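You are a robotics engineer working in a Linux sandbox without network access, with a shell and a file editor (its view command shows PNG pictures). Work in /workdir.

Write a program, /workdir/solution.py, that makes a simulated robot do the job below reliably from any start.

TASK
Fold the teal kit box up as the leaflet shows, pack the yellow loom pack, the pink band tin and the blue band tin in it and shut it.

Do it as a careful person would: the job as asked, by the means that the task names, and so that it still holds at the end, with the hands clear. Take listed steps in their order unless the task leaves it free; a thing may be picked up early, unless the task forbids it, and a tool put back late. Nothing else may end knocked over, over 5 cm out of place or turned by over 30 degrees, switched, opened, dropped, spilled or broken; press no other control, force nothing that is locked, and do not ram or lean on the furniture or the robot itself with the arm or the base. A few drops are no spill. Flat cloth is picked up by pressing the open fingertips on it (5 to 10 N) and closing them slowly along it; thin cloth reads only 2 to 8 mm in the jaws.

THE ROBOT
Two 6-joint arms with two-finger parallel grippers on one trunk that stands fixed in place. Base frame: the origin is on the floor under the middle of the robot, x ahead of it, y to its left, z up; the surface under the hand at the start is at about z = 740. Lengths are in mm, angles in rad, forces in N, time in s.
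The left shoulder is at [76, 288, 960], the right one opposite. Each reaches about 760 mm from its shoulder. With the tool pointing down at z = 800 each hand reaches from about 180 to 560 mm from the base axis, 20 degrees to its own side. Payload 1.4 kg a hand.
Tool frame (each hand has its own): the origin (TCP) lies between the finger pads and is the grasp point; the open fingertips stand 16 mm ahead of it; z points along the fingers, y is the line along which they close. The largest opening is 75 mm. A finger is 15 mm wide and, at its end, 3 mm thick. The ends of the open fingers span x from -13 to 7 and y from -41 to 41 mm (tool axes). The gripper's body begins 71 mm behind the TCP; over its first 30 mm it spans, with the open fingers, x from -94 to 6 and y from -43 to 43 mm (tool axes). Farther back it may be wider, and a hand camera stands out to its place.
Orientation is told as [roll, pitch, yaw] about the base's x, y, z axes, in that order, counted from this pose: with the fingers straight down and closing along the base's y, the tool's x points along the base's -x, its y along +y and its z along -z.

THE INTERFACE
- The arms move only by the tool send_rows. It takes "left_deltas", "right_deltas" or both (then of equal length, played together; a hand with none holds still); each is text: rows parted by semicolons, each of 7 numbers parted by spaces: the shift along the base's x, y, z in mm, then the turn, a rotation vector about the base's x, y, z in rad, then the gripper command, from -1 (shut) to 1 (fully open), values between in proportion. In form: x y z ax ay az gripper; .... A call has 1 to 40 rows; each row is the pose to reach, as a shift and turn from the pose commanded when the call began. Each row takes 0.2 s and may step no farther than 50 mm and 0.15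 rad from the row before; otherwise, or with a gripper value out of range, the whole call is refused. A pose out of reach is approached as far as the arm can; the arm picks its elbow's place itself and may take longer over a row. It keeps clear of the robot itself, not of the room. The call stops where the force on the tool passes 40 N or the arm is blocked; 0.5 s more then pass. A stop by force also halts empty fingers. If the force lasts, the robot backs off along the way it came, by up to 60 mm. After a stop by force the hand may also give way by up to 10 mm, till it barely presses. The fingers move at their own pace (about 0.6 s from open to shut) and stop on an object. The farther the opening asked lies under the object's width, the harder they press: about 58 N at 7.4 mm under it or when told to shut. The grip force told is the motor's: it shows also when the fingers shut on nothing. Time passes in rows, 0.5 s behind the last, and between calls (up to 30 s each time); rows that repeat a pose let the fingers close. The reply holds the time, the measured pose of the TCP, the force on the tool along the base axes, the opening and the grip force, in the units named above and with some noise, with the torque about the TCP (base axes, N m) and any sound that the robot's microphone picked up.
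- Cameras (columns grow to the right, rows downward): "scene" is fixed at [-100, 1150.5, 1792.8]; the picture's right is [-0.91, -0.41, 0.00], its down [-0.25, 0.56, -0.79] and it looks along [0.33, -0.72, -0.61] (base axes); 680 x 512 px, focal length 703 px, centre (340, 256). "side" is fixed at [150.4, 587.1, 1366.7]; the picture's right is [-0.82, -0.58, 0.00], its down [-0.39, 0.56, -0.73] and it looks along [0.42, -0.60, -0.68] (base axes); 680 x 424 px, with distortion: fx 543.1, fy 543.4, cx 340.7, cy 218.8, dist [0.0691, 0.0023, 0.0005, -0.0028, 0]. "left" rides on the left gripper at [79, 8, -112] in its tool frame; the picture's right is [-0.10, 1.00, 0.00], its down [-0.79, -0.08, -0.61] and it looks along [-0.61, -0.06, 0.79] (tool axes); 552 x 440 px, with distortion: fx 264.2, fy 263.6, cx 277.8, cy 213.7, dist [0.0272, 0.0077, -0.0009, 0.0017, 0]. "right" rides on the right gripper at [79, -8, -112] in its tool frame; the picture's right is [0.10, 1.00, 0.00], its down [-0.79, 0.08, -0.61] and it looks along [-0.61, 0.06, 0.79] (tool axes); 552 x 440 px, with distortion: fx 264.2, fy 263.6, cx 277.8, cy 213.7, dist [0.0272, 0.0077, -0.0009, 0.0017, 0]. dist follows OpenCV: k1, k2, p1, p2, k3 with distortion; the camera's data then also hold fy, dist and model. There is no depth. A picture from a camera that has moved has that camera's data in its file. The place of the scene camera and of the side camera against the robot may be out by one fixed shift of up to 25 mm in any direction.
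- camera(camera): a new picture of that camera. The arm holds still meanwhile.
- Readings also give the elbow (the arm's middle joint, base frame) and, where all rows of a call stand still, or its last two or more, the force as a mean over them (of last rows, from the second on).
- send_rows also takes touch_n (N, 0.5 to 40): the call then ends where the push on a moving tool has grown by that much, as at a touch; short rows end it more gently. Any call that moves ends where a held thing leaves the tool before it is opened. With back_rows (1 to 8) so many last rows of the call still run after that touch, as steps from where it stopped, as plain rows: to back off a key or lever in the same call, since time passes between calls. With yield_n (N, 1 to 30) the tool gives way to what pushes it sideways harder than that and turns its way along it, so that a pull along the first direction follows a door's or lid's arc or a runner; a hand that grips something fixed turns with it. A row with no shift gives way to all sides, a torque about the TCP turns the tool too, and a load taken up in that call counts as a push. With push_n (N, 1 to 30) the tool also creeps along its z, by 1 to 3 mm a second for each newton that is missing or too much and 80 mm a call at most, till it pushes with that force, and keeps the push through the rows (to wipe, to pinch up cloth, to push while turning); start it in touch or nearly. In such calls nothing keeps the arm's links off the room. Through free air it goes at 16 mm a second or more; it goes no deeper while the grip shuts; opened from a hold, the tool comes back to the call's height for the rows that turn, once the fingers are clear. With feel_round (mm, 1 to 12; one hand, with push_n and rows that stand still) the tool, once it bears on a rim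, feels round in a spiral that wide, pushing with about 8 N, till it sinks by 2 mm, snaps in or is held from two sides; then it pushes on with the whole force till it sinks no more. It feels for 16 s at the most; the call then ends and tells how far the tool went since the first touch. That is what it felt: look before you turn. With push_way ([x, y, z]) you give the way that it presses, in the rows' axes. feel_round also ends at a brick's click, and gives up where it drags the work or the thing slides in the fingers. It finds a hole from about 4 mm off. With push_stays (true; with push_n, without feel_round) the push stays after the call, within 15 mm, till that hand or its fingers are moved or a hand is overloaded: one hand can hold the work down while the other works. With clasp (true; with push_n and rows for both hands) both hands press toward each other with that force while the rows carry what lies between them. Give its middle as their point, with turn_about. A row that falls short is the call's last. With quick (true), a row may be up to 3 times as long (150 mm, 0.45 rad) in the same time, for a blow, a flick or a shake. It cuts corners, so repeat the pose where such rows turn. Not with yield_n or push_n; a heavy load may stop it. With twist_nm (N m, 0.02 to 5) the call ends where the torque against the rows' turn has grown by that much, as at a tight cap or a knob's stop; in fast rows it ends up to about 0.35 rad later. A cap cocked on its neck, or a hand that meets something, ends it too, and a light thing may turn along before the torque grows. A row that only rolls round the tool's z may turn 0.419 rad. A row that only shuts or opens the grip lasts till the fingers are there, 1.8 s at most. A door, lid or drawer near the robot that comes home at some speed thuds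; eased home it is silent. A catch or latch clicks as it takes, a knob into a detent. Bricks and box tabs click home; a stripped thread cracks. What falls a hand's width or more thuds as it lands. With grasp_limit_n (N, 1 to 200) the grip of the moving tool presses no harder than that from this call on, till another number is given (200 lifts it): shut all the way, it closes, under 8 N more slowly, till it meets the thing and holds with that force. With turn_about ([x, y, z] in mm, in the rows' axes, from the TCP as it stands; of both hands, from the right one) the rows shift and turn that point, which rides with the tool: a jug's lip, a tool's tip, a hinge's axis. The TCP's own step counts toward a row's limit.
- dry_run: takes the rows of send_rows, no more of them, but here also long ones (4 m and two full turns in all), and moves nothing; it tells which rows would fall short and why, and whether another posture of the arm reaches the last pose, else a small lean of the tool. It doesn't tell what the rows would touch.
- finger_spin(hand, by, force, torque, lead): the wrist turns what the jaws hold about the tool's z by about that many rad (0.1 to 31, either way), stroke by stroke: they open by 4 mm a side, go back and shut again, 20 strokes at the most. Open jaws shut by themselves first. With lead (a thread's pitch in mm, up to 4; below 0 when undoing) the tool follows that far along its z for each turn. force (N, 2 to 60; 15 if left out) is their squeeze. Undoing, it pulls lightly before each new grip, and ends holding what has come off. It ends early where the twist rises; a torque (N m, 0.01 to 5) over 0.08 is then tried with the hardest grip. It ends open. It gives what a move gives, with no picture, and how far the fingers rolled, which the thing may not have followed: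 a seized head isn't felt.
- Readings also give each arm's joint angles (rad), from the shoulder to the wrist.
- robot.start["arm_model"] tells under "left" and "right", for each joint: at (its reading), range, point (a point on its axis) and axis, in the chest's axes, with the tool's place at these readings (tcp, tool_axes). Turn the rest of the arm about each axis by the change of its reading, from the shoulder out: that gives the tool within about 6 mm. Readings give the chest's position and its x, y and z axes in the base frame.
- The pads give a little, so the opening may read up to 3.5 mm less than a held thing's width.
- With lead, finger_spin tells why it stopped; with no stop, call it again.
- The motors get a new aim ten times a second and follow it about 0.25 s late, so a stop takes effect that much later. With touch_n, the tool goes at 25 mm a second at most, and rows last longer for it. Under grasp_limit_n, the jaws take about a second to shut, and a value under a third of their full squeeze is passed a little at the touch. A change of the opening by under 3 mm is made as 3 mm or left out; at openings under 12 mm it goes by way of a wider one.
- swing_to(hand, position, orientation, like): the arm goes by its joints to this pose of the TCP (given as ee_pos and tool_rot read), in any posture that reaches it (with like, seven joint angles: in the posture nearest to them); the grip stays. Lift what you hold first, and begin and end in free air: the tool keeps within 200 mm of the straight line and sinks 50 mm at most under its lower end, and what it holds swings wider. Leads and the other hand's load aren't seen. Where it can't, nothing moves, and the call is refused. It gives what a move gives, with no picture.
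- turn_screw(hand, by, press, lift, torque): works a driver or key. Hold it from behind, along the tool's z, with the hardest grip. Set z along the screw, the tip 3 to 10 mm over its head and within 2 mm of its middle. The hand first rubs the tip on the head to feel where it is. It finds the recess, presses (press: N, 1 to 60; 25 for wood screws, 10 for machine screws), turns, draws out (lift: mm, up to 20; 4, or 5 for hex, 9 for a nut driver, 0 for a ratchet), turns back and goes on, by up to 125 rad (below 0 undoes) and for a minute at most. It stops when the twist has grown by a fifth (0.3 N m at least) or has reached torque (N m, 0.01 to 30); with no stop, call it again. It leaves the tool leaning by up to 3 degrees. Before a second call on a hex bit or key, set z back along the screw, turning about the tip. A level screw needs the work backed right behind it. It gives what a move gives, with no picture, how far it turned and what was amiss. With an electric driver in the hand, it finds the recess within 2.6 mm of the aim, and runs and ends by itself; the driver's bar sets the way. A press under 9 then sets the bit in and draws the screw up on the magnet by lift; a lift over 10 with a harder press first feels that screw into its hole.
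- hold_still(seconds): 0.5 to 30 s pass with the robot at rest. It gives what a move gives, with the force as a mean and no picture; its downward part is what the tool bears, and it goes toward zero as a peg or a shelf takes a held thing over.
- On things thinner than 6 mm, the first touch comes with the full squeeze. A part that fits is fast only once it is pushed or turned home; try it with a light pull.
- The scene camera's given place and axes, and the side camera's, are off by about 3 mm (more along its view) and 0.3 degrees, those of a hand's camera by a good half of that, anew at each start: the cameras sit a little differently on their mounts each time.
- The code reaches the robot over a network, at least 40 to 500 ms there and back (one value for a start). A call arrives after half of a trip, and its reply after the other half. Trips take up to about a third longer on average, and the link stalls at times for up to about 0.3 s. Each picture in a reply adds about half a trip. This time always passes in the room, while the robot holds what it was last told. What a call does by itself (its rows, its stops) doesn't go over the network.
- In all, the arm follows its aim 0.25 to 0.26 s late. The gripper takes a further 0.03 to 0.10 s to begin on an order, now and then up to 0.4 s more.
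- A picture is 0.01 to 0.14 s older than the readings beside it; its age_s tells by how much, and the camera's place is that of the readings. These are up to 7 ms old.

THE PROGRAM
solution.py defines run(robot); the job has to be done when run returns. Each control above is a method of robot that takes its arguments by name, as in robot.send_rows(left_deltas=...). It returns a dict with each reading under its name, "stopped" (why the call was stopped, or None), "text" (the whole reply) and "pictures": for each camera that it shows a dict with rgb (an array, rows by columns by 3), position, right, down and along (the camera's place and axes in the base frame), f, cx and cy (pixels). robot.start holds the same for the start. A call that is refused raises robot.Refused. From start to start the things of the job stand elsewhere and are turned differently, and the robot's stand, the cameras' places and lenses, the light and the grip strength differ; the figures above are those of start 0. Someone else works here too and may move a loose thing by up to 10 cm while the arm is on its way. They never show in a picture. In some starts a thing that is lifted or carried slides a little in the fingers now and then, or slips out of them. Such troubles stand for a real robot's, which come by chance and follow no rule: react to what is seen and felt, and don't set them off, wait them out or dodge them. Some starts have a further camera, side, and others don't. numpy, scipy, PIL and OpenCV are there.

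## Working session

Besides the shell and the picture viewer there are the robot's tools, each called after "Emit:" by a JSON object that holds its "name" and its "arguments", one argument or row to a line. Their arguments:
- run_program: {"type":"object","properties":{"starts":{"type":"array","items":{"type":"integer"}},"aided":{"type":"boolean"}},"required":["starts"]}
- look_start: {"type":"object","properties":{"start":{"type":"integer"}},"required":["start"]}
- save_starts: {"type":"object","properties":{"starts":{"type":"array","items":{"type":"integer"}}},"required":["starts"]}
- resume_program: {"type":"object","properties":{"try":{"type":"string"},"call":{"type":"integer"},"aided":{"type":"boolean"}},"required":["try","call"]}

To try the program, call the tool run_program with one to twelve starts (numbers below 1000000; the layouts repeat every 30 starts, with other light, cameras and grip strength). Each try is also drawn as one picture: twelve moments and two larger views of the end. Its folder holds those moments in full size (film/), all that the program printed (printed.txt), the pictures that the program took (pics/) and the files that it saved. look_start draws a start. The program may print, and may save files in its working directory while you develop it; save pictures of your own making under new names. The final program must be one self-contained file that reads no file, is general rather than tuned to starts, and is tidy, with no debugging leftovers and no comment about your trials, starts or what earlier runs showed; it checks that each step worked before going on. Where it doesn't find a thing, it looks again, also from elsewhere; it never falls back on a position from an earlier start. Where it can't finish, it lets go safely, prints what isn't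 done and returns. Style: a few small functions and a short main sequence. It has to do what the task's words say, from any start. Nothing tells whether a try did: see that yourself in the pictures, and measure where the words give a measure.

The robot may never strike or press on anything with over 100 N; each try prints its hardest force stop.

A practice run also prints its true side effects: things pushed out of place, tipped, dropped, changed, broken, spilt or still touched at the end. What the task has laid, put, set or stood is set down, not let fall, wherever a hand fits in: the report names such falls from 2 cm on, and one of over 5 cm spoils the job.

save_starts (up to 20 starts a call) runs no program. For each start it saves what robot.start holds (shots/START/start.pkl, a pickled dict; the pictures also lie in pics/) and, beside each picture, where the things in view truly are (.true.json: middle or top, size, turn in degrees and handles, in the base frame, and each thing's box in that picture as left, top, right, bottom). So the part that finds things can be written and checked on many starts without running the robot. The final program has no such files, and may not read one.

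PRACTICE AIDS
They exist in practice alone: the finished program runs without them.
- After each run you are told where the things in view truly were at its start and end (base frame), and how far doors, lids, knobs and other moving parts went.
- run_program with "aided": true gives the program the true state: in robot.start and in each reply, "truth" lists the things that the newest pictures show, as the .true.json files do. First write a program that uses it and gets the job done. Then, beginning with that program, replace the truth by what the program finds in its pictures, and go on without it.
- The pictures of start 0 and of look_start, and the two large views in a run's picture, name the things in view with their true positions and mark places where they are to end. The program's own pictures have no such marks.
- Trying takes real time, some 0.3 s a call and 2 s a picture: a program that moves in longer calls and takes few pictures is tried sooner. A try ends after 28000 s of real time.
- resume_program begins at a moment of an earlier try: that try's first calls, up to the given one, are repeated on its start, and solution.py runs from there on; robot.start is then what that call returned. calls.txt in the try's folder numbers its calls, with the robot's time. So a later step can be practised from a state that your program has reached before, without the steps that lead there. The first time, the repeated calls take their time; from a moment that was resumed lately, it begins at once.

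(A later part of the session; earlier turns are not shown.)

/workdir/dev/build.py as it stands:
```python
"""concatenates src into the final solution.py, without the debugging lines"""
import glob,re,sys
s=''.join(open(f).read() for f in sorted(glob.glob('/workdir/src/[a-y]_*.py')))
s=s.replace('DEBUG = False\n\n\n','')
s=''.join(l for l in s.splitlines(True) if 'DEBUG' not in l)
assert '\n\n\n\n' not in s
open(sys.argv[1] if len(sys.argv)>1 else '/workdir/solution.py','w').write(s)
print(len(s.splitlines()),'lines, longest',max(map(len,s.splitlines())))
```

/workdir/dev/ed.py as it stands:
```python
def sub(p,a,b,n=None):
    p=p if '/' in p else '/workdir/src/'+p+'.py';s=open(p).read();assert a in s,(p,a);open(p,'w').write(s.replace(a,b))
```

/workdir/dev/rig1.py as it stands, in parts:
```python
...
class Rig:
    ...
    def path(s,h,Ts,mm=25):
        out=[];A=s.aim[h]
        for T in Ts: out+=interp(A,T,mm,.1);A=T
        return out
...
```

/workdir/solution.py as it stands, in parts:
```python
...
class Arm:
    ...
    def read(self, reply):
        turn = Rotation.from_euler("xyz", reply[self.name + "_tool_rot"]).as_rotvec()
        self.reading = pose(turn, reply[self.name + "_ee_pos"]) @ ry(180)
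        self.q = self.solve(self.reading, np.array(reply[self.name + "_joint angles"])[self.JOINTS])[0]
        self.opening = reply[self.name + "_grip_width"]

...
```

```bash
cd /workdir; sed -n 800,1190p solution.py
```

```text
                rig.attempt(side, rise @ aim, wait=0)
    for side in NAME:
        if side != rig.holder:
            rig.attempt(side, hand(*READY), step=25, wait=0)
            stand_aside(rig, side)


# ---------------------------------------------------------------- the front and back walls

def flip(rig, crease, y, length, grip):
    """Raises a flat flap on the left by the grip of one finger pad on its edge, and pinches it.
    The hand is turned so that the pad meets the edge with its lowest corner."""
    turned = hand(yaw=-12, out=4, front=3.5)

    def pad(reach, height):
        return shift(crease + reach, y, height + lowest(turned)) @ turned @ shift(0, 27.5)

    def lead(*keys, step=4):
        """The right hand, which holds the card down, pushes against the left so that the card stays."""
        holding = [(rig.aim(RIGHT), None, (push[0] / 2, 0, -18)) for _, _, push in keys]
        rig.together({LEFT: keys, RIGHT: holding}, step)

    def stroke(force):
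        rig.move(LEFT, (pad(length + 10, 12), 55, FREE), step=20, wait=0)
        rig.move(LEFT, pad(length + 9, 1), (pad(length + 8, -1), None, (0, 0, -2)), step=4)
        table = (rig.tip(LEFT) - pad(0, 0))[2, 3]

        def arc(angle, force, under=0):
            across = min(angle / 10, 1.5)
            push = (-force * cos(angle) - across * sin(angle), 0, across * cos(angle) - force * sin(angle))
            return pad(length * cos(angle), table + length * sin(angle) - under), None, push

        lead((pad(length, table), None, (-2, 0, -2)), (pad(length, table), None, (-force, 0, -2)))
        off = -3 - (rig.tip(LEFT) - pad(length, 0))[0, 3]
        rig.box = rig.box @ shift(off * (abs(off) < 9))
        lead(arc(0, force), arc(15, force), arc(32, force))
        return arc(45, 4, 2), arc(58, 2, 4), arc(72, 1, 9)

    for force in (9, 11):
        rig.move(LEFT, (pad(length + 10, 50), 55, FREE), step=35, wait=0)
        # The first stroke only sets the edge off the table, so that the second takes it higher on the pad.
        stroke(force)
        lead((pad(length, 22), None, FREE), step=12)
        lead(*stroke(force - 2), step=5)
        lead((shift(-15) @ grip, None, FREE), (grip, 4, FREE), (grip, 0, FREE), (grip, 0, FREE), step=7)
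        if 0.5 < rig.arms[LEFT].opening < 3:
            return
    raise Trouble("a flap did not come off the table")


def drop_flap(rig):
    aim = rig.aim(LEFT)
    rig.move(LEFT, (aim, None, FREE), (shift(14) @ aim, 50), back(shift(25) @ aim, 45), wait=0)


def start_back_wall(rig, goal):
    """Lifts the lid by a wing, takes the box to `goal` and there bends the back wall half way up."""
    grip = hand(77.2, 158, 20, 0, 6, 0)

    def held(wall, lid):
        return shift(0, 51 + 50 * cos(wall), 50 * sin(wall)) @ rx(lid) @ shift(0, -101) @ grip

    press_on(rig, 58, np.interp(rig.box[:2, 3].sum(), (520, 570), (120, 80)))
    flip(rig, 77.2, 168, 41.3, grip)
    rig.folds["wing", LEFT] = 43
    lift_off(rig, RIGHT)
    stand_aside(rig, RIGHT)
    rig.move(LEFT, *[seen_from(rig, LEFT, blend(rig.box, goal, share ** 2)) @ held(15 * share, 56 * share)
                     for share in np.linspace(0, 1, 8)])
    rig.box = goal @ shift(0, -4)
    press_on(rig, 60, -5)
    rig.move(LEFT, (held(45, 56), None, (0, -0.5, 0.5)), (held(65, 56), None, (0, -1.5, 0.5)), (held(85, 56), None, (0, -2.2, 0)))
    rig.move(LEFT, (held(60, 52), None, FREE), held(38, 42), wait=0)
    drop_flap(rig)
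    lift_off(rig, RIGHT)


def start_front_wall(rig):
    """Bends the front wall by its ear, far enough for a finger to get behind its edge."""
    grip, crease = hand(83.3, -77, 22, 0, 6, np.interp(rig.box[0, 3], (385, 415), (8, 14))), shift(0, -51)

    def held(wall):
        return crease @ rx(-wall) @ inv(crease) @ grip

    rig.move(LEFT, hand(140, -20, 110, 0, 6, 6), step=30, wait=0)
    press_on(rig, 60, -5)
    flip(rig, 83.3, -69, 46.5, grip)
    rig.folds["front ear", LEFT] = 45
    rig.move(LEFT, held(14), held(28), held(46), wait=2)
    rig.move(LEFT, held(22), wait=0)
    drop_flap(rig)
    lift_off(rig, RIGHT)


def fold_back_wall(rig):
    """Pushes the back wall so far over that it springs back to upright. The finger starts behind
    the lid, since it would bend the ear if it came behind the wall while that leans back."""
    def finger(y, z, ahead=0, down=0, out=50):
        return hand(64, y, z, 0, out, 3), 0, (0, -ahead, -down)

    rig.move(LEFT, hand(*READY), step=30, wait=0)
    press_on(rig, 155, 0)
    rig.move(LEFT, (hand(180, 100, 70, 0, 35, 20), 0), hand(150, 112, 14, 0, 39, 16), step=25, wait=0)
    rig.move(LEFT, finger(112, 14), finger(105, 35), finger(85, 55, 0.7), finger(60, 65, 1.2), finger(46, 62, 1.5))
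    rig.move(LEFT, finger(48, 42, 2.2), finger(38, 40, 2.6), finger(26, 36, 2.8, 1), finger(18, 28, 2.8, 2.5, 44),
             finger(14, 20, 3.8, 6, 30), finger(11, 13, 4.2, 8, 18), step=8)
    for force in range(9, 30):
        _, y, z = rig.tip(LEFT)[:3, 3]
        if np.degrees(np.arctan2(z, y - 51)) > 154:
            break
        rig.move(LEFT, finger(11, 13, min(3 + force / 7, 5), force, 18))
    rig.move(LEFT, finger(14, 20, 3, 6, 25), finger(16, 28, 1, 2, 40), finger(30, 38), finger(50, 42), finger(72, 40),
             hand(160, 85, 45, 0, 38, 17), wait=0)
    rig.move(LEFT, hand(190, 70, 70, 0, 35, 20), hand(*READY), step=25, wait=0)
    lift_off(rig, RIGHT)
    rig.folds.update({("wing", LEFT): 35, ("front ear", LEFT): 38, ("back ear", LEFT): -20, ("back ear", RIGHT): -20})


def raise_front_wall(rig):
    """Pushes the front wall upright with one finger and takes the box by it."""
    def pad(wall, radius=49, front=16):
        return hand(52, -51 - radius * cos(wall), radius * sin(wall) - 10, 90, 38 + wall / 9, front) @ shift(0, -18)

    def arc(wall, across, along, *more):
        """The pad lifts the edge that it grips; a push along the wall would only slide the box."""
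        return pad(wall, *more), None, rx(-wall)[:3, :3] @ (0, along, across)

    rig.move(LEFT, (hand(*READY), 36), step=30, wait=0)
    press(rig, on_card(hand(56, 9, front=42), 44), 44, 15)
    rig.move(LEFT, shift(45, 0, 55) @ pad(15, 62), shift(z=30) @ pad(15, 62), pad(15, 62), step=20, wait=0)
    sweep = arc(18, 0.5, 2), arc(30, 1.7, 1.5), arc(45, 2.6, 1), arc(60, 2.8, 0.5), arc(72, 2.8, 0), arc(90, 2.6, 0, 44, 5)
    rig.together({LEFT: sweep, RIGHT: [(rig.aim(RIGHT), None, (0, -1.5, -15))] * len(sweep)}, step=7)
    rig.folds["front"] = 90
    clamp(rig, LEFT, hand(52, -51, 36, 90, 48))
    lift_off(rig, RIGHT)


# ---------------------------------------------------------------- the ears and the side walls

BEHIND = hand(175, 100, 60, 0, 35, 20), hand(140, 100, 50, 0, 42, 14), hand(62, 90, 44, 0, 50, 3)


def fold_back_ear(rig, side):
    """Sweeps the ear round against its wall, with the fingertip low so that the wall stays up."""
    sweep = [hand(x, y, z, 0, out, front) for x, y, z, out, front in (
        (175, 105, 60, 35, 20), (104, 105, 14, 46, 16), (105, 74, 13, 46, 16), (115, 54, 11, 44, 18), (115, 36, 11, 42, 20),
        (103, 20, 10, 40, 30), (86, 12, 9, 34, 40), (66, 15, 9, 26, 45), (52, 26, 9, 22, 45))]
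    clear = hand(47, 12, 14, 0, 22, 45), hand(65, 0, 65, 0, 25, 40)
    rig.move(side, (hand(185, 0, 70, 45, 35, 15), 0, FREE), *sweep[:2], step=25, wait=0)
    rig.move(side, *sweep[2:6], step=10)
    if rig.tip(side)[1, 3] < 35:
        rig.move(side, *sweep[6:], step=10, wait=0)
    else:
        # The ear of a wall that leans forward digs into the flap. The last push leans the wall back.
        rig.move(side, sweep[3], hand(150, 50, 60, 0, 40, 25), hand(130, 0, 70, 0, 35, 35), *clear[::-1], step=15, wait=0)
    rig.move(side, (hand(47, 38, 9, 0, 22, 45), None, (0, 1, 0)), step=10, wait=2)
    rig.move(side, (clear[0], None, FREE), clear[1], step=15, wait=0)
    rig.folds["back ear", side] = 88
    look(rig, side, ("back ear", side))
    if rig.folds["back ear", side] < 30:
        raise Trouble("a back ear did not come round")
    rig.folds["back ear", side] = 88


def fold_front_ear(rig, side):
    """Sweeps the ear round against the wall that the other hand holds."""
    sweep = [hand(x, y, z, yaw, 36, front) for x, y, z, yaw, front in (
        (160, -60, 80, 70, 8), (135, -97, 55, 70, 0), (112, -95, 22, 70, 0), (114, -55, 22, 70, 4), (112, -36, 22, 70, 8),
        (101, -22, 22, 70, 12), (84, -15, 22, 72, 12), (64, -17, 22, 76, 12), (49, -25, 22, 80, 8), (42, -36, 22, 84, 5))]
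    rig.move(side, (sweep[0], 0, FREE), *sweep[1:3], step=25, wait=0)
    rig.move(side, *sweep[3:-1], (sweep[-1], None, (-1, -2.5, 0)), step=10, wait=2)
    rig.move(side, (hand(44, -20, 30, 80, 36, 12), None, FREE), hand(70, -15, 75, 70, 36, 12), step=15, wait=0)
    rig.folds["front ear", side] = 88


def push_back_wall(rig, side, force):
    """Pushes the back wall upright from behind: while it leans back, its ear holds the side wall's top up.
    Tells whether the hand reached there."""
    reached = rig.attempt(side, (hand(*READY), 0, FREE), *BEHIND, step=25, wait=0)
    if reached:
        rig.move(side, hand(62, 66, 44, 0, 50, 3), (hand(62, 58, 44, 0, 50, 3), None, (0, -force, 0)), step=6)
    return reached


def leave_back_wall(rig, side):
    rig.move(side, (BEHIND[-1], None, FREE), *BEHIND[-2::-1], hand(*READY), step=25, wait=0)


def inner_tip(x, z, out, width=0, inward=0, up=0):
    """A hand astride a side wall, given by the place of its inner fingertip."""
    return hand(x, -4, z, 0, out, 31) @ shift(0, -width / 2), width, (-inward, 0, up)


def outer_tip(x, z, out, width, inward=0, up=0):
    return hand(x, -4, z, 0, out, 31) @ shift(0, width / 2), width, (-inward, 0, up)


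def raise_side(rig, side):
    """Tilts the box to get a finger under a flat side flap, raises that and turns its end over the ears."""
    def under(wall, top):
        """A point of the inner wall's underside at these angles of the creases."""
        return (85.7 + 50 * cos(wall) + 4.7 * cos(wall + top / 2) + 30 * cos(wall + top),
                0.75 + 50 * sin(wall) + 4.7 * sin(wall + top / 2) + 30 * sin(wall + top))

    grip, tilt = rig.aim(-side), np.interp(rig.box[1, 3], (150, 220), (9, 5))
    rig.move(side, inner_tip(205, 70, 35), inner_tip(205, 12, 45), step=25, wait=0)
    rig.move(-side, (grip, None, FREE), shift(85, 0, 13) @ ry(tilt) @ shift(-85) @ grip, step=8)
    rig.move(side, inner_tip(178, 12, 45), step=10, wait=0)
    rig.move(-side, grip, (grip, None, (0, 0, -15)), step=8)
    rig.move(side, inner_tip(165, 25, 45), inner_tip(*under(30, 18), 45, 0, 0.5, 0.5),
             inner_tip(*under(50, 28), 42, 0, 1), inner_tip(*under(70, 35), 35, 0, 1.3))
    rig.move(side, inner_tip(*under(88, 45), 30, 36, 1.5, -0.5), inner_tip(*under(91, 70), 30, 54, 1, -1.5),
             inner_tip(53, 50, 30, 45, 0.5, -2), step=10, wait=0)
    rig.folds.update({("outer", side): 60, ("top", side): 44, ("inner", side): 66})


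def raise_side_again(rig, side):
    """Pushes a wall that has sprung open upright with one finger, and its end down with the other."""
    rig.move(side, outer_tip(175, 70, 40, 75), outer_tip(140, 18, 45, 75), step=25, wait=0)
    rig.move(side, outer_tip(105, 24, 45, 75, 0.5), outer_tip(89, 26, 45, 75, 1.5), outer_tip(89, 26, 36, 60, 1.5, -0.5),
             outer_tip(89, 25, 28, 48, 1, -1.5), step=8, wait=0)


def pinch_side(rig, side):
    """Pinches the double wall together over the ears. The hand turns outward as it shuts, which lifts the tabs over the floor."""
    grip, rig.heard = rig.aim(-side), ""
    rig.move(side, inner_tip(55, 35, 20, 36, 0, -2), inner_tip(64, 24, 8, 24, 0, -1.5), step=10)
    pinch = (outer_tip(87, 22, -3, 17), outer_tip(87, 22, 4, 12, up=0.5), outer_tip(86.5, 22, 12, 0, up=0.5),
             outer_tip(84, 22, 0, 0, up=-2))
    rig.together({side: pinch, -side: [(grip, None, (0, 0, -force)) for force in (6, 6, 6, 15)]}, step=6, wait=2)
    if not 4 < rig.arms[side].opening < 7.5:
        raise Trouble("a side wall did not roll over")
    rig.box = rig.box @ shift(side * (rig.tip(side)[0, 3] - 83.3))
    if rig.box[1, 3] > 175:
        carry(rig, spot(385, 160, 8), side)


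def shear_side(rig, side):
    """Turns the pinching hand inward, which draws the inner wall's tabs down into their slots.
    Till they click, it turns back with open fingers and takes a new hold, like a ratchet."""
    inward = outer_tip(84, 22, -16, 0, up=-5)
    rig.move(side, inward, step=6, wait=2)
    for _ in range(3):
        if "click" in rig.heard:
            break
        rig.move(side, outer_tip(87, 22, -3, 17), outer_tip(87, 22, 15, 19, up=0.5), step=6, wait=2)
        rig.move(side, outer_tip(86.5, 22, 15, 0, up=0.5), wait=2)
        rig.move(side, outer_tip(84, 22, 0, 0, up=-2), inward, step=6, wait=2)
    rig.move(side, outer_tip(84, 22, -16, 0), inner_tip(76, 22, -12, 26), inner_tip(71, 26, 0, 26), inner_tip(71, 70, 5, 26),
             step=15, wait=0)
    if "click" not in rig.heard:
        look(rig, side, ("outer", side))
        if rig.folds["outer", side] < 80:
            raise Trouble("a side wall sprang open")


def lock_side(rig, side):
    """Presses on the top of a double wall till its tabs click into the floor; the other hand lets go."""
    def tip(z, force=0):
        return shift(83, 0, z) @ rz(30 if side == RIGHT else 0) @ hand(yaw=90, front=26), 0, (0, 0, -force)

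    rig.move(side, tip(80), tip(60), step=20, wait=0)
    rig.move(side, tip(53), tip(53, 14), step=4)
    if "click" not in rig.heard:
        let_go(rig)
    if "click" not in rig.heard and push_back_wall(rig, -side, 3.5):
        rig.move(side, tip(53, 5), tip(53, 14), tip(53, 5), tip(53, 24))
        leave_back_wall(rig, -side)
    lift_off(rig, side)
    rig.move(side, hand(*READY), step=30, wait=0)
    if "click" not in rig.heard:
        raise Trouble("the tabs of a side wall did not click")
    rig.folds.update({"back": 90, ("outer", side): 90, ("top", side): 90, ("inner", side): 90})


# ---------------------------------------------------------------- the lid

def lid_frame(lid):
    """z runs up the lid from its crease, y out of its outer face; at 0 it is upright, at 90 shut."""
    return shift(0, 51, 50.75) @ rx(lid)


def tuck_frame(lid, tuck):
    return lid_frame(lid) @ shift(0, 0, 99.6) @ rx(tuck)


def turn_wing(rig, side):
    """Pinches a wing that stands out and turns it forward."""
    def held(angle):
        return shift(77.2, 51) @ rz(-angle) @ hand(26, 0, 112, 90, np.interp(angle, (0, 135), (30, 20)))

    start = held(rig.folds.get(("wing", side), 0))
    rig.move(side, (back(start, 70), 45, FREE), start, (start, 0), step=20, wait=2)
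    if not 0.5 < rig.arms[side].opening < 3:
        raise Trouble("a wing is not between the fingers")
    rig.move(side, *map(held, (20, 45, 70, 90, 115, 135, 115, 90, 72)), (held(72), 30), back(held(72), 60))
    rig.folds["wing", side] = 70


def crease_wing(rig, side):
    """Squeezes a wing against the lid, from where it springs back to square; tells whether both were felt."""
    def jaws(x, width, ahead=25):
        return hand(77.2 + x, 51 - ahead + width / 2, 105, 90, 45), width

    rig.move(side, (*jaws(75, 45), FREE), step=25, wait=0)
    rig.move(side, jaws(25, 45), jaws(0, 45), jaws(-12, 45, 22), jaws(-22, 45, 16))
    rig.move(side, jaws(-22, 3, 3.5), step=6, wait=2)
    caught = 3.9 < rig.arms[side].opening < 8
    rig.move(side, jaws(-22, 45), jaws(25, 45), jaws(75, 45), wait=0)
    rig.folds["wing", side] = 92
    return caught


def fold_tuck(rig):
    """Pinches the tuck flap and turns it while it leads the lid back, where that stays open."""
    def held(lid, tuck):
        return tuck_frame(lid, tuck) @ hand(42, 0, 24, 90, 20)

    rig.move(RIGHT, (shift(110) @ held(0, 28), 70, FREE), held(0, 28), (held(0, 28), 0), step=20, wait=2)
    if not 0.5 < rig.arms[RIGHT].opening < 3:
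        raise Trouble("the tuck flap is not between the fingers")
    rig.move(RIGHT, *[held(-90 * share, 28 + 112 * share) for share in np.linspace(0, 1, 8)[1:]])
    rig.move(RIGHT, held(-75, 117), held(-60, 95), held(-45, 72), (held(-45, 72), 30), back(held(-45, 72), 50))
    rig.folds["tuck"] = 70


def behind_lid(lid, width, lean, depth=22, push=FREE, out=42):
    """The right hand astride the lid's end, its rear fingertip on the lid so far under the tuck flap's crease."""
    tip = lid_frame(lid) @ shift(32, 1, 99.6) @ rx(max(lean - lid, 0)) @ shift(0, 0, -depth)
    return shift(*tip[:3, 3]) @ rx(lean) @ hand(0, -width / 2, 0, 90, out), width, push


def squeezing(lid, tuck, push=FREE):
    """The fingertips hold the lid and the tuck flap at these angles."""
    half = (180 - tuck) / 2
    return behind_lid(lid, 47 * sin(half) + 1.5, min(lid - half, 42), 21, push)


def catch_tuck(rig):
    """Pushes the lid forward from where it rests and takes it and the tuck flap between the fingertips.
    The flap is bent before it can meet the hand that holds the box."""
    rest = np.clip(rig.folds["lid"], -48, 52)

    def push(lid, along=0):
        return rx(lid)[:3, :3] @ (0, -np.interp(lid - rest, (0, 25, 65), (0, 1.4, 2.2)), -along)

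    def pushing(lid, width=70):
        lean, depth, out = (np.interp(lid, (-44, -15, 20, 60), values)
                            for values in ((13, 8, -29, 13), (9, 14, 11, 28), (29, 32, 42, 42)))
        return behind_lid(lid, width, lean, depth, push(lid), out)

    start = shift(0, np.interp(rest, (-44, 0, 52), (18, 12, 6))) @ pushing(rest)[0]
    rig.move(RIGHT, (shift(110, 0, 45) @ start, 70, FREE), back(start, 50), start, step=20)
    lid = 20 if rest < 20 else 60
    rig.move(RIGHT, *map(pushing, np.linspace(rest, lid, 7)))
    rig.move(RIGHT, pushing(lid, 38), step=6, wait=2)
    for least, tuck, along in ((22, 95, 2), (28, 115, 3), (35, 135, 3)):
        lid = max(min(lid, 54), least)
        rig.move(RIGHT, squeezing(lid, tuck, push(lid, along)), step=6, wait=2)
    if rig.arms[RIGHT].opening > 25:
        raise Trouble("the tuck flap stands edgewise between the fingers")
    # Creased further than it is carried, the flap pushes less and stays between the fingertips.
    for tuck in (149, 135):
        rig.move(RIGHT, squeezing(lid, tuck, None), step=6, wait=2)
    return lid


def shut_lid(rig):
    """Leads the tuck flap behind the front wall; the front finger then rises clear while the rear one presses on.
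    The push is steep, since the box is no longer held and would slide."""
    rest, down = rig.folds["lid"], np.array([0, 0, -1.0])
    lid = catch_tuck(rig)
    force = np.interp(rest, (0, 50), (2.8, 1.5))
    rig.move(RIGHT, squeezing(lid, 135, force * (down + (0, -0.25, 0))), wait=0)
    let_go(rig)
    for lid in np.arange(54, 88, 2.5):
        rig.move(RIGHT, squeezing(lid, 135, force * down), step=8)
        if rig.tip(RIGHT)[2, 3] < 73:
            break
    rig.move(RIGHT, behind_lid(lid + 3, 26, 20, 23, force * down), behind_lid(lid + 7, 34, 0, 25, force * down),
             *[behind_lid(90, 34, -6, 28, force * down) for force in (4, 8)], step=6)
    rig.folds.update(lid=88, tuck=102)
    rig.move(RIGHT, behind_lid(90, 34, -6, 28), shift(z=60) @ behind_lid(90, 34, 10, 28)[0], wait=0)


def press_lid(rig):
    """Presses the lid home once the tuck flap is in: on the front wall's rim, which is pushed against the flap, and behind that."""
    for y, push in ((-45, (0, 3, -18)), (-36, (0, 0, -10))):
        home = on_card(shift(12, y, 50.75) @ hand(0, 0, 0, 0, 10, 15), 20)
        rig.move(RIGHT, (shift(z=60) @ home, 20, FREE), shift(z=36) @ home, step=30, wait=0)
        rig.move(RIGHT, (shift(z=22) @ home, None, (0, 0, -1.5)), home, (home, None, push), step=6, wait=2)
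```

```bash
cd /workdir; sed -n 1190,1520p solution.py
```

```text
        rig.move(RIGHT, (shift(z=22) @ home, None, (0, 0, -1.5)), home, (home, None, push), step=6, wait=2)
        if rig.tip(RIGHT)[2, 3] - home[2, 3] > 7:
            raise Trouble("the lid does not go down")
        rig.folds.update(lid=88, tuck=102)
        lift_off(rig, RIGHT)


# ---------------------------------------------------------------- the goods

# For each thing: its hue, its least saturation, its length and width, and from where to where up it is coloured.
GOODS = {"yellow loom pack": (52, 0.25, 70, 34, 0, 20), "pink band tin": (338, 0.16, 42, 42, 13, 19),
         "blue band tin": (220, 0.24, 42, 42, 13, 19)}
# For each thing: its x in the box, the hand's yaw there, and the least and most that it may lean there.
SLOTS = dict(zip(GOODS, ((0, 0, 5, 33), (-46, 90, 22, 32), (46, 90, 4, 12))))
BOARD = 8.0
CORNER = np.array([150.0, -580.0])


def top_view(view, height):
    """Hue, saturation and brightness at a height over the table, a pixel a mm; the table is white."""
    grey = view.rgb[::4, ::4].reshape(-1, 3) + 1
    grey = grey[(grey.min(1) > 0.7 * grey.max(1)) & (grey.mean(1) > np.median(grey))]
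    x, y = np.mgrid[:600, :850] + CORNER[:, None, None]
    pixels = view.project(np.dstack([x, y, np.full_like(x, TABLE + height)])).astype(np.float32)
    flat = cv2.remap(view.rgb / np.median(grey, 0), pixels, None, cv2.INTER_LINEAR)
    return cv2.cvtColor(cv2.GaussianBlur(flat, (0, 0), 1), cv2.COLOR_RGB2HSV)


def find_thing(view, name, support=BOARD - 1):
    """The pose of a thing's underside, y along its length, if the picture shows most of its outline."""
    hue, saturation, length, width, low, high = GOODS[name]
    hsv = top_view(view, support + high)
    off = np.abs((hsv[..., 0] - hue + 180) % 360 - 180)
    mask = np.float32((off < (11 if length > width else 20)) & (hsv[..., 1] > saturation) & (hsv[..., 2] > 0.1))
    blobs, best = cv2.GaussianBlur(mask, (0, 0), 14), (0.6 if length > width else 0.3, None)
    if length > width:
        rim, turns = np.array(symmetric([(width / 2, -length / 2), (width / 2, length / 2)])), range(0, 180, 3)
    else:
        rim, turns = np.array([(cos(angle), sin(angle)) for angle in range(0, 360, 10)]) * width / 2, [0]
    for _ in range(3):
        peak = cv2.minMaxLoc(blobs)[3]
        cv2.circle(blobs, peak, 55, 0, -1)
        around, middle = cv2.getRectSubPix(mask, (201, 201), peak), CORNER + peak[::-1]
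        skirt = (view.pose[:2, 3] - middle) * (high - low) / (view.pose[2, 3] - TABLE - support - low)
        for turn in turns:
            top = rim @ rz(turn)[:2, :2].T + 70
            hull = cv2.convexHull(np.int32(np.vstack([top, top + skirt])[:, ::-1] * 8))
            shape = cv2.fillConvexPoly(np.zeros((141, 141), np.float32), hull, 1, shift=3)
            kernel = cv2.GaussianBlur(shape, (0, 0), 2) - cv2.GaussianBlur(shape, (0, 0), 5)
            _, score, _, at = cv2.minMaxLoc(cv2.matchTemplate(around, kernel / (kernel * shape).sum(), cv2.TM_CCORR))
            if score > best[0]:
                best = score, shift(*(middle + at[::-1] - 30), TABLE + support) @ rz(turn)
    return best[1]


def find_goods(rig, *names):
    """Looks over the table, from one place after another, till all of these are seen."""
    for x, y, yaw, front in ((350, -250, 0, 20), (380, -140, 20, 20), (360, -380, -10, 15), (310, -200, 0, 0),
                             (480, -200, 20, 25), (310, -350, 0, 0), (480, -330, 0, 25), (310, -80, 30, 0)):
        rig.move(RIGHT, (inv(rig.box) @ spot(x, y) @ hand(0, 0, 140, yaw, 0, front), 75, FREE), step=35, wait=2)
        view = rig.view(RIGHT)
        seen = {name: find_thing(view, name) for name in names}
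        rig.places.update({name: place for name, place in seen.items() if place is not None})
        names = [name for name in names if seen[name] is None]
        if not names:
            return
    raise Trouble("not found: the " + " and the ".join(names))


def lies_in_box(rig, name):
    """Looks into the box: whether the thing is on its floor."""
    rig.move(RIGHT, (hand(10, 15, 105, 0, 5, 16), 75, FREE), step=30, wait=2)
    view = rig.view(RIGHT)
    locate(rig, view)
    place = find_thing(view, name, CARD)
    return place is not None and np.all(np.abs((inv(rig.box) @ place)[:2, 3]) < (68, 36))


def grip_on(rig, name, place):
    """The hand's pose on a thing: leaning as it will in the box, with the camera clear of the trunk."""
    arm, (length, width) = rig.arms[RIGHT], GOODS[name][2:4]
    easy = arm.reach(spot(380, -200, -25) @ hand(z=40, front=15), arm.q)
    for lean in sorted(range(-20, 46, 5), key=lambda lean: abs(lean - np.mean(SLOTS[name][2:]))):
        grips = [place @ rz(turn) @ hand(z=4, front=lean) for turn in range(0, 360, 180 if length > width else 15)]
        grips = [grip for grip in grips if apply(grip, [(83, -8, -138), (-44, 0, -250)])[:, 0].min() > 205]
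        postures = [(arm.reach(shift(z=62) @ grip, easy, 0.1), arm.reach(grip, easy, 0.1), grip) for grip in grips]
        options = [(norm(q - easy), grip) for above, q, grip in postures if above is not None and q is not None]
        if options:
            return inv(rig.box) @ min(options, key=lambda option: option[0])[1]
    raise Trouble(f"the {name} is out of reach")


def take(rig, name):
    """Goes over a thing, looks again from there till it is where it was thought to be, and grips it gently."""
    width = GOODS[name][3]
    rig.move(RIGHT, hand(*READY), step=30, wait=0)
    for _ in range(4):
        expected = rig.places[name]
        rig.move(RIGHT, (shift(z=60) @ grip_on(rig, name, expected), width + 28, FREE), step=30, wait=2)
        place = find_thing(rig.view(RIGHT), name)
        if place is None:
            find_goods(rig, name)
        else:
            rig.places[name] = place
        if norm(difference(rig.places[name], expected)[0]) < 15:
            break
    else:
        raise Trouble(f"the {name} does not lie still")
    grip = grip_on(rig, name, rig.places[name])
    rig.move(RIGHT, (shift(z=50) @ grip, width + 28), step=20, wait=0)
    rig.move(RIGHT, shift(z=30) @ grip, grip, shift(z=-5) @ grip, step=8)
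    above = rig.tip(RIGHT)[2, 3] - grip[2, 3]
    if above > 12:
        raise Trouble(f"a finger came down on the {name}")
    # A hand that hangs lower than was thought has also seen the thing farther from its camera than it is.
    rig.move(RIGHT, shift(*grip[:2, 0] * (2.5 + 0.8 * above), above + 1) @ grip, wait=0)
    if not width - 7 < rig.grasp(RIGHT, 10) < width + 4:
        raise Trouble(f"the {name} is not between the fingers")
    rig.load, rig.grip = name, inv(rig.places[name]) @ rig.box @ rig.tip(RIGHT)
    rig.lifted.add(name)
    rig.move(RIGHT, shift(z=45) @ rig.aim(RIGHT), wait=0)


def lower(rig, target):
    """Lowers the carried thing till it stands; returns how far above the target the hand is held up."""
    rig.move(RIGHT, shift(z=6) @ target, (shift(z=-2) @ target, None, (0, 0, -2)), step=7)
    return rig.tip(RIGHT)[2, 3] - target[2, 3]


def release(rig):
    aim, rig.load = rig.aim(RIGHT), None
    rig.move(RIGHT, (aim, rig.arms[RIGHT].opening + 14, FREE), aim, aim, shift(z=40) @ aim, step=20, wait=0)
    rig.move(RIGHT, shift(z=64) @ aim, step=20, wait=0, grasp_limit_n=200)


def put(rig, name):
    """Carries the held thing in front of the lid's wing into the box and sets it down."""
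    (x, yaw, least, most), (length, width) = SLOTS[name], GOODS[name][2:4]
    taken = -np.degrees(np.arcsin(rig.grip[2, 0]))
    lean = np.clip(taken, least, most)
    height = rig.grip[2, 3] + length / 2 * sin(abs(taken - lean))
    slot = shift(x, 3) @ rz(yaw) @ hand(z=CARD + height - 1, front=lean)
    over = shift(0, -15, 79) @ slot
    rig.move(RIGHT, shift(185 - x, -5) @ over, over, step=20, wait=2)
    locate(rig, rig.view(RIGHT))
    rig.move(RIGHT, over, shift(z=63) @ slot, wait=2)
    rig.move(RIGHT, shift(z=28) @ slot, step=7)
    if rig.tip(RIGHT)[2, 3] - slot[2, 3] > 40 or rig.arms[RIGHT].opening < width - 7:
        raise Trouble(f"the {name} does not go into the box")
    if lower(rig, slot) > 5 and lower(rig, shift(8 * np.sign(x)) @ slot) > 20:
        raise Trouble(f"something is in the way of the {name}")
    release(rig)


def put_back(rig):
    """Sets a thing that is still carried down where it was taken from."""
    if rig.load:
        grip = inv(rig.box) @ rig.places[rig.load] @ rig.grip
        rig.move(RIGHT, shift(z=60) @ grip, step=25)
        lower(rig, grip)
        release(rig)


# ---------------------------------------------------------------- the job

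def check(rig, side, fold, least, most=180, also=()):
    """Measures a fold, and others that may have moved with it."""
    stand_aside(rig, -side)
    look(rig, side, fold, *also)
    if not least < rig.folds[fold] < most:
        raise Trouble(f"the fold stands at {rig.folds[fold]:.0f} degrees")


def packing_spot(rig):
    """Near enough for the right hand to pack the box, and clear of the goods."""
    y = np.clip(rig.goods_edge + 165, 60, 120)
    return spot(np.interp(y, (90, 120), (375, 355)), y, 4)


def bend_back_wall(rig):
    if rig.folds.get("back", 0) < 22:
        x, y = rig.box[:2, 3]
        clear = np.clip(rig.goods_edge + 275, 80, 240)
        rig.station = spot(max(385, x - 31), clear, 3 + (clear - 60) * 0.03)
        y = np.clip(y + 20, 0, max(clear, 180))
        bring(rig, spot(max(min(x - 8, 325, 530 - y), x - 85), y, 9))
        start_back_wall(rig, rig.station)
    check(rig, LEFT, "back", 22)


def bend_front_wall(rig):
    if rig.folds.get("front", 0) < 13:
        bring(rig, rig.station, 25)
        start_front_wall(rig)
    check(rig, LEFT, "front", 13, also=["back"])


def stand_back_wall(rig):
    if rig.folds["back"] < 80:
        bring(rig, rig.station, 25)
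        fold_back_wall(rig)
    check(rig, LEFT, "back", 80)


def make_side(rig, side):
    flat = min(rig.folds.get((name, side), 0) for name in ("outer", "inner")) < 15
    if flat:
        rig.folds.update({(name, side): 0 for name in ("outer", "top", "inner")})
    if side == LEFT:
        hold(rig, RIGHT)
        carry(rig, spot(390, max(packing_spot(rig)[1, 3], 90), 0))
    elif rig.holder:
        carry(rig, rig.station if flat else spot(385, min(rig.box[1, 3], 155), 6))
    else:
        if rig.folds.get(("back ear", RIGHT), 0) < 30:
            bring(rig, rig.station, 15)
        raise_front_wall(rig)
    look(rig, side)
    if flat:
        fold_back_ear(rig, side)
        fold_front_ear(rig, side)
    if side == RIGHT and push_back_wall(rig, side, 1.5):
        leave_back_wall(rig, side)
    if flat:
        raise_side(rig, side)
    else:
        raise_side_again(rig, side)
    pinch_side(rig, side)
    shear_side(rig, side)
    lock_side(rig, side)


def fold_wing(rig, side):
    hold(rig, -side)
    if side == RIGHT:
        carry(rig, packing_spot(rig))
    if rig.folds.get(("wing", side), 0) < 30:
        turn_wing(rig, side)
    if not crease_wing(rig, side):
        let_go(rig)
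        check(rig, -side, ("wing", side), 82)


def open_lid(rig):
    if rig.folds.get("lid", 0) > -30:
        hold(rig, LEFT)
        fold_tuck(rig)
    let_go(rig)
    check(rig, RIGHT, "lid", -90, -30)


def pack(rig, name):
    if not rig.load:
        look(rig, RIGHT)
        if name in rig.lifted and lies_in_box(rig, name):
            return
        take(rig, name)
    put(rig, name)
    if not lies_in_box(rig, name):
        raise Trouble(f"the {name} is not seen in the box")


def close(rig):
    if rig.folds["lid"] < 62:
        # The holding hand lies low, so that the tuck flap's corner passes it.
        hold(rig, LEFT, hand(48, -51, 41, 90, 59))
        carry(rig, spot(388, rig.box[1, 3], 0))
        look(rig, RIGHT)
        rig.move(RIGHT, hand(*READY), step=30, wait=0)
        shut_lid(rig)
    check(rig, RIGHT, "lid", 62)
    press_lid(rig)
    check(rig, RIGHT, "lid", 72)


# Each step: what it does, its function with its arguments, and the folds to measure after a trouble.
STEPS = [
    ("find the flat box", survey, (), ()),
    ("draw it clear of the goods", free_blank, (), ()),
    ("bend the back wall", bend_back_wall, (), ("back",)),
    ("bend the front wall", bend_front_wall, (), ("front", "back")),
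    ("stand the back wall up", stand_back_wall, (), ("back",)),
    ("fold and lock the right side", make_side, (RIGHT,), (("outer", RIGHT),)),
    ("fold and lock the left side", make_side, (LEFT,), (("outer", LEFT),)),
    ("fold the lid's left wing", fold_wing, (LEFT,), ()),
    ("fold the lid's right wing", fold_wing, (RIGHT,), ()),
    ("fold the tuck flap", open_lid, (), ("lid",)),
    *((f"pack the {name}", pack, (name,), ()) for name in GOODS),
    ("shut the lid", close, (), ("lid",))]


def achieve(rig, title, step, arguments, loose):
    """Does a step; after a trouble it draws back, looks and tries again. Tells whether it worked."""
    for attempt in range(4):
        try:
            if attempt:
                withdraw(rig)
                if rig.folds.get(("inner", RIGHT)) == 90:
                    let_go(rig)
                look(rig, RIGHT if rig.holder else LEFT, *loose)
                withdraw(rig)
            step(rig, *arguments)
            return True
        except (Trouble, rig.robot.Refused) as trouble:
            print(f"Trying to {title}: {trouble}")
    return False


def finish(rig):
    """Sets down what is still carried, lets go of the box and takes the hands clear."""
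    for part, *arguments in ((withdraw,), (put_back,), (let_go,), (stand_aside, LEFT, RIGHT)):
        try:
            part(rig, *arguments)
        except (Trouble, rig.robot.Refused) as trouble:
            print(f"The hands may not be clear: {trouble}")


def run(robot):
    rig = Rig(robot)
    for number, step in enumerate(STEPS):
        if not achieve(rig, *step):
            print("Not done:", "; ".join(title for title, *_ in STEPS[number:]))
            break
    finish(rig)
```

```bash
cd /workdir; python3 - <<'E'
import sys
sys.path.insert(0,'dev')
from ed import sub
sub('g_lid','''"""Presses the lid home once the tuck flap is in: on the front wall's rim, which is pushed against the flap, and behind that."""''','''"""Presses the lid home: on the front wall's rim, which is pushed against the tuck flap, and behind that."""''')
E
python3 dev/build.py; cp solution.py bak/solution_174.py; rm -rf bak/src_174; cp -r src bak/src_174; python3 -c "import ast;ast.parse(open('solution.py').read())"; python3 -m pyflakes solution.py 2>&1 | head
```

```text
1513 lines, longest 130
python3.13: No module named pyflakes
```

Emit:
{"name": "run_program", "arguments": {
  "starts": [432,433,434,435,436,437,438,439,440,441,442,443]
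}}

```text
start 432: the program ran to its end; ended at 773 s after 610 calls; force stops 0; side effects: none; picture: runs/174_start432/film.png
truly, at the start (base frame, mm): teal kit box middle [381.0, 54.0, 741.0], turned -86.0 degrees; yellow loom pack middle [412.0, -181.0, 760.0], turned -15.0 degrees; teal kit box inside top [385.0, 54.0, 742.0], turned -86.0 degrees; pink band tin middle [373.0, -325.0, 758.0], turned -15.0 degrees; blue band tin middle [393.0, -253.0, 759.0], turned -15.0 degrees; teal kit box front wall middle [305.0, 48.0, 741.0], turned to 0.0 degrees (shut 90.0, open 0.0); teal kit box right front ear middle [314.0, -57.0, 741.0], turned to 0.0 degrees (shut 90.0, open 0.0); teal kit box left front ear middle [300.0, 154.0, 741.0], turned to -0.0 degrees (shut 90.0, open 0.0); teal kit box right outer wall middle [388.0, -57.0, 741.0], turned to 0.0 degrees (shut 90.0, open 0.0); teal kit box left outer wall middle [373.0, 164.0, 741.0], turned to -0.0 degrees (shut 90.0, open 0.0); teal kit box right wall top middle [390.0, -84.0, 741.0], turned to -0.1 degrees (shut 90.0, open 0.0); teal kit box left wall top middle [372.0, 192.0, 741.0], turned to 0.0 degrees (shut 90.0, open 0.0); teal kit box back wall middle [457.0, 59.0, 741.0], turned to -0.0 degrees (shut 90.0, open 0.0); teal kit box right inner wall middle [392.0, -111.0, 741.0], turned to -0.1 degrees (shut 90.0, open 0.0); teal kit box left inner wall middle [370.0, 218.0, 741.0], turned to 0.0 degrees (shut 90.0, open 0.0); teal kit box right back ear middle [462.0, -47.0, 741.0], turned to 0.0 degrees (shut 90.0, open 0.0)
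truly, at the end (base frame, mm): teal kit box middle [406.0, 59.0, 741.0], turned -93.0 degrees; yellow loom pack middle [405.0, 59.0, 752.0], turned -2.0 degrees; teal kit box inside top [410.0, 59.0, 742.0], turned -93.0 degrees; pink band tin middle [406.0, 103.0, 751.0], turned 116.0 degrees; blue band tin middle [406.0, 13.0, 751.0], turned 101.0 degrees; party goods board middle [393.0, -252.0, 744.0], turned -16.0 degrees; teal kit box right wall top middle [401.0, -25.0, 791.0], turned to 92.6 degrees (shut 90.0, open 0.0); teal kit box left wall top middle [411.0, 143.0, 791.0], turned to 94.7 degrees (shut 90.0, open 0.0); teal kit box left front ear middle [382.0, 144.0, 765.0], turned to 89.4 degrees (shut 90.0, open 0.0); teal kit box right front ear middle [372.0, -23.0, 765.0], turned to 89.4 degrees (shut 90.0, open 0.0); teal kit box right outer wall middle [401.0, -27.0, 766.0], turned to 89.5 degrees (shut 90.0, open 0.0); teal kit box left outer wall middle [411.0, 145.0, 766.0], turned to 89.5 degrees (shut 90.0, open 0.0); teal kit box right inner wall middle [401.0, -22.0, 766.0], turned to 86.6 degrees (shut 90.0, open 0.0); teal kit box right lid wing middle [401.0, -17.0, 771.0], turned to 93.5 degrees (shut 90.0, open 0.0); teal kit box left lid wing middle [410.0, 136.0, 771.0], turned to 92.1 degrees (shut 90.0, open 0.0); teal kit box left inner wall middle [411.0, 140.0, 766.0], turned to 84.5 degrees (shut 90.0, open 0.0)
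truly, parts that move: teal kit box front wall turns from 90 (shut) to 0 (open) degrees: 0 at the start, 0 to 93.5 on the way, 89.5 at the end; teal kit box right front ear turns from 90 (shut) to 0 (open) degrees: 0 at the start, 0 to 172 on the way, 89.4 at the end; teal kit box left front ear turns from 90 (shut) to 0 (open) degrees: -0 at the start, -0 to 172 on the way, 89.4 at the end; teal kit box right outer wall turns from 90 (shut) to 0 (open) degrees: 0 at the start, 0 to 90.5 on the way, 89.5 at the end; teal kit box left outer wall turns from 90 (shut) to 0 (open) degrees: -0 at the start, -0 to 90.5 on the way, 89.5 at the end; teal kit box right wall top turns from 90 (shut) to 0 (open) degrees: -0.1 at the start, -0.3 to 100.5 on the way, 92.6 at the end; teal kit box left wall top turns from 90 (shut) to 0 (open) degrees: 0 at the start, -0.3 to 100.6 on the way, 94.7 at the end; teal kit box back wall turns from 90 (shut) to 0 (open) degrees: -0 at the start, -0 to 160.2 on the way, 90.9 at the end

start 433: the program ran to its end; ended at 882 s after 612 calls; force stops 0; side effects: none; picture: runs/174_start433/film.png
truly, at the start (base frame, mm): teal kit box middle [280.0, 148.0, 741.0], turned -106.0 degrees; yellow loom pack middle [472.0, -222.0, 758.0], turned -112.0 degrees; teal kit box inside top [284.0, 146.0, 742.0], turned -106.0 degrees; pink band tin middle [333.0, -166.0, 757.0], turned -112.0 degrees; blue band tin middle [402.0, -194.0, 757.0], turned -112.0 degrees; party goods board middle [402.0, -194.0, 744.0], turned -112.0 degrees; teal kit box back wall middle [353.0, 127.0, 741.0], turned to -0.0 degrees (shut 90.0, open 0.0); teal kit box right back ear middle [323.0, 26.0, 741.0], turned to 0.0 degrees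 (shut 90.0, open 0.0); teal kit box right outer wall middle [250.0, 41.0, 741.0], turned to -0.0 degrees (shut 90.0, open 0.0); teal kit box lid middle [425.0, 106.0, 741.0], turned to -0.0 degrees (shut 90.0, open 0.0); teal kit box front wall middle [208.0, 168.0, 741.0], turned to 0.0 degrees (shut 90.0, open 0.0); teal kit box left back ear middle [381.0, 229.0, 741.0], turned to 0.0 degrees (shut 90.0, open 0.0); teal kit box left outer wall middle [311.0, 254.0, 741.0], turned to -0.0 degrees (shut 90.0, open 0.0); teal kit box right wall top middle [242.0, 14.0, 741.0], turned to -0.0 degrees (shut 90.0, open 0.0); teal kit box right lid wing middle [401.0, 14.0, 741.0], turned to 0.0 degrees (shut 90.0, open 0.0); teal kit box right front ear middle [180.0, 67.0, 741.0], turned to -0.0 degrees (shut 90.0, open 0.0)
truly, at the end (base frame, mm): teal kit box middle [401.0, 65.0, 741.0], turned -93.0 degrees; yellow loom pack middle [399.0, 63.0, 752.0], turned 178.0 degrees; teal kit box inside top [405.0, 65.0, 742.0], turned -93.0 degrees; pink band tin middle [398.0, 111.0, 751.0], turned 22.0 degrees; blue band tin middle [395.0, 22.0, 751.0], turned 6.0 degrees; party goods board middle [402.0, -194.0, 744.0], turned -112.0 degrees; teal kit box right wall top middle [396.0, -19.0, 791.0], turned to 91.4 degrees (shut 90.0, open 0.0); teal kit box left wall top middle [406.0, 149.0, 791.0], turned to 93.5 degrees (shut 90.0, open 0.0); teal kit box left front ear middle [376.0, 150.0, 765.0], turned to 89.4 degrees (shut 90.0, open 0.0); teal kit box right front ear middle [366.0, -17.0, 765.0], turned to 89.4 degrees (shut 90.0, open 0.0); teal kit box right outer wall middle [396.0, -21.0, 766.0], turned to 89.5 degrees (shut 90.0, open 0.0); teal kit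 box left outer wall middle [406.0, 151.0, 766.0], turned to 89.5 degrees (shut 90.0, open 0.0); teal kit box right inner wall middle [396.0, -16.0, 767.0], turned to 87.7 degrees (shut 90.0, open 0.0); teal kit box right lid wing middle [395.0, -11.0, 771.0], turned to 93.7 degrees (shut 90.0, open 0.0); teal kit box left inner wall middle [405.0, 146.0, 766.0], turned to 85.6 degrees (shut 90.0, open 0.0); teal kit box left lid wing middle [404.0, 141.0, 771.0], turned to 94.1 degrees (shut 90.0, open 0.0)
truly, parts that move: teal kit box back wall turns from 90 (shut) to 0 (open) degrees: -0 at the start, -0 to 158.9 on the way, 91 at the end; teal kit box right back ear turns from 90 (shut) to 0 (open) degrees: 0 at the start, -48.8 to 171.8 on the way, 89.4 at the end; teal kit box right outer wall turns from 90 (shut) to 0 (open) degrees: -0 at the start, -0 to 90.5 on the way, 89.5 at the end; teal kit box lid turns from 90 (shut) to 0 (open) degrees: -0 at the start, -85.1 to 91.4 on the way, 91.4 at the end; teal kit box front wall turns from 90 (shut) to 0 (open) degrees: 0 at the start, 0 to 90.4 on the way, 89.5 at the end; teal kit box left back ear turns from 90 (shut) to 0 (open) degrees: 0 at the start, -48.8 to 169.6 on the way, 89.4 at the end; teal kit box left outer wall turns from 90 (shut) to 0 (open) degrees: -0 at the start, -0 to 90.5 on the way, 89.5 at the end; teal kit box right wall top turns from 90 (shut) to 0 (open) degrees: -0 at the start, -0.3 to 102.5 on the way, 91.4 at the end

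start 434: the program ran to its end; ended at 757 s after 600 calls; force stops 0; side effects: none; picture: runs/174_start434/film.png
truly, at the start (base frame, mm): teal kit box middle [351.0, 238.0, 741.0], turned -121.0 degrees; yellow loom pack middle [446.0, -214.0, 758.0], turned -146.0 degrees; teal kit box inside top [354.0, 236.0, 742.0], turned -121.0 degrees; pink band tin middle [362.0, -90.0, 757.0], turned -146.0 degrees; blue band tin middle [404.0, -152.0, 757.0], turned -146.0 degrees; teal kit box right outer wall middle [294.0, 142.0, 741.0], turned to -0.0 degrees (shut 90.0, open 0.0); teal kit box right wall top middle [280.0, 119.0, 741.0], turned to -0.0 degrees (shut 90.0, open 0.0); teal kit box right inner wall middle [266.0, 96.0, 741.0], turned to -0.0 degrees (shut 90.0, open 0.0); teal kit box right back ear middle [361.0, 109.0, 741.0], turned to 0.0 degrees (shut 90.0, open 0.0); teal kit box right front ear middle [233.0, 185.0, 741.0], turned to -0.0 degrees (shut 90.0, open 0.0); teal kit box back wall middle [416.0, 199.0, 741.0], turned to -0.0 degrees (shut 90.0, open 0.0); teal kit box front wall middle [285.0, 276.0, 741.0], turned to 0.0 degrees (shut 90.0, open 0.0); teal kit box right lid wing middle [433.0, 78.0, 741.0], turned to 0.0 degrees (shut 90.0, open 0.0); teal kit box lid middle [480.0, 161.0, 741.0], turned to -0.0 degrees (shut 90.0, open 0.0); teal kit box left outer wall middle [407.0, 333.0, 741.0], turned to -0.0 degrees (shut 90.0, open 0.0); teal kit box left back ear middle [468.0, 290.0, 741.0], turned to 0.0 degrees (shut 90.0, open 0.0)
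truly, at the end (base frame, mm): teal kit box middle [393.0, 73.0, 741.0], turned -93.0 degrees; yellow loom pack middle [393.0, 73.0, 752.0], turned 178.0 degrees; teal kit box inside top [397.0, 73.0, 742.0], turned -93.0 degrees; pink band tin middle [393.0, 122.0, 751.0], turned -42.0 degrees; blue band tin middle [394.0, 27.0, 751.0], turned -45.0 degrees; party goods board middle [404.0, -153.0, 744.0], turned -146.0 degrees; teal kit box right wall top middle [388.0, -11.0, 791.0], turned to 87.4 degrees (shut 90.0, open 0.0); teal kit box left wall top middle [397.0, 156.0, 791.0], turned to 94.5 degrees (shut 90.0, open 0.0); teal kit box left front ear middle [368.0, 158.0, 765.0], turned to 89.4 degrees (shut 90.0, open 0.0); teal kit box right front ear middle [359.0, -9.0, 765.0], turned to 89.4 degrees (shut 90.0, open 0.0); teal kit box right outer wall middle [388.0, -13.0, 766.0], turned to 89.5 degrees (shut 90.0, open 0.0); teal kit box left outer wall middle [397.0, 159.0, 766.0], turned to 89.5 degrees (shut 90.0, open 0.0); teal kit box right inner wall middle [388.0, -8.0, 767.0], turned to 91.7 degrees (shut 90.0, open 0.0); teal kit box right lid wing middle [388.0, -3.0, 771.0], turned to 93.6 degrees (shut 90.0, open 0.0); teal kit box left inner wall middle [397.0, 154.0, 766.0], turned to 84.6 degrees (shut 90.0, open 0.0); teal kit box left lid wing middle [396.0, 149.0, 771.0], turned to 94.0 degrees (shut 90.0, open 0.0)
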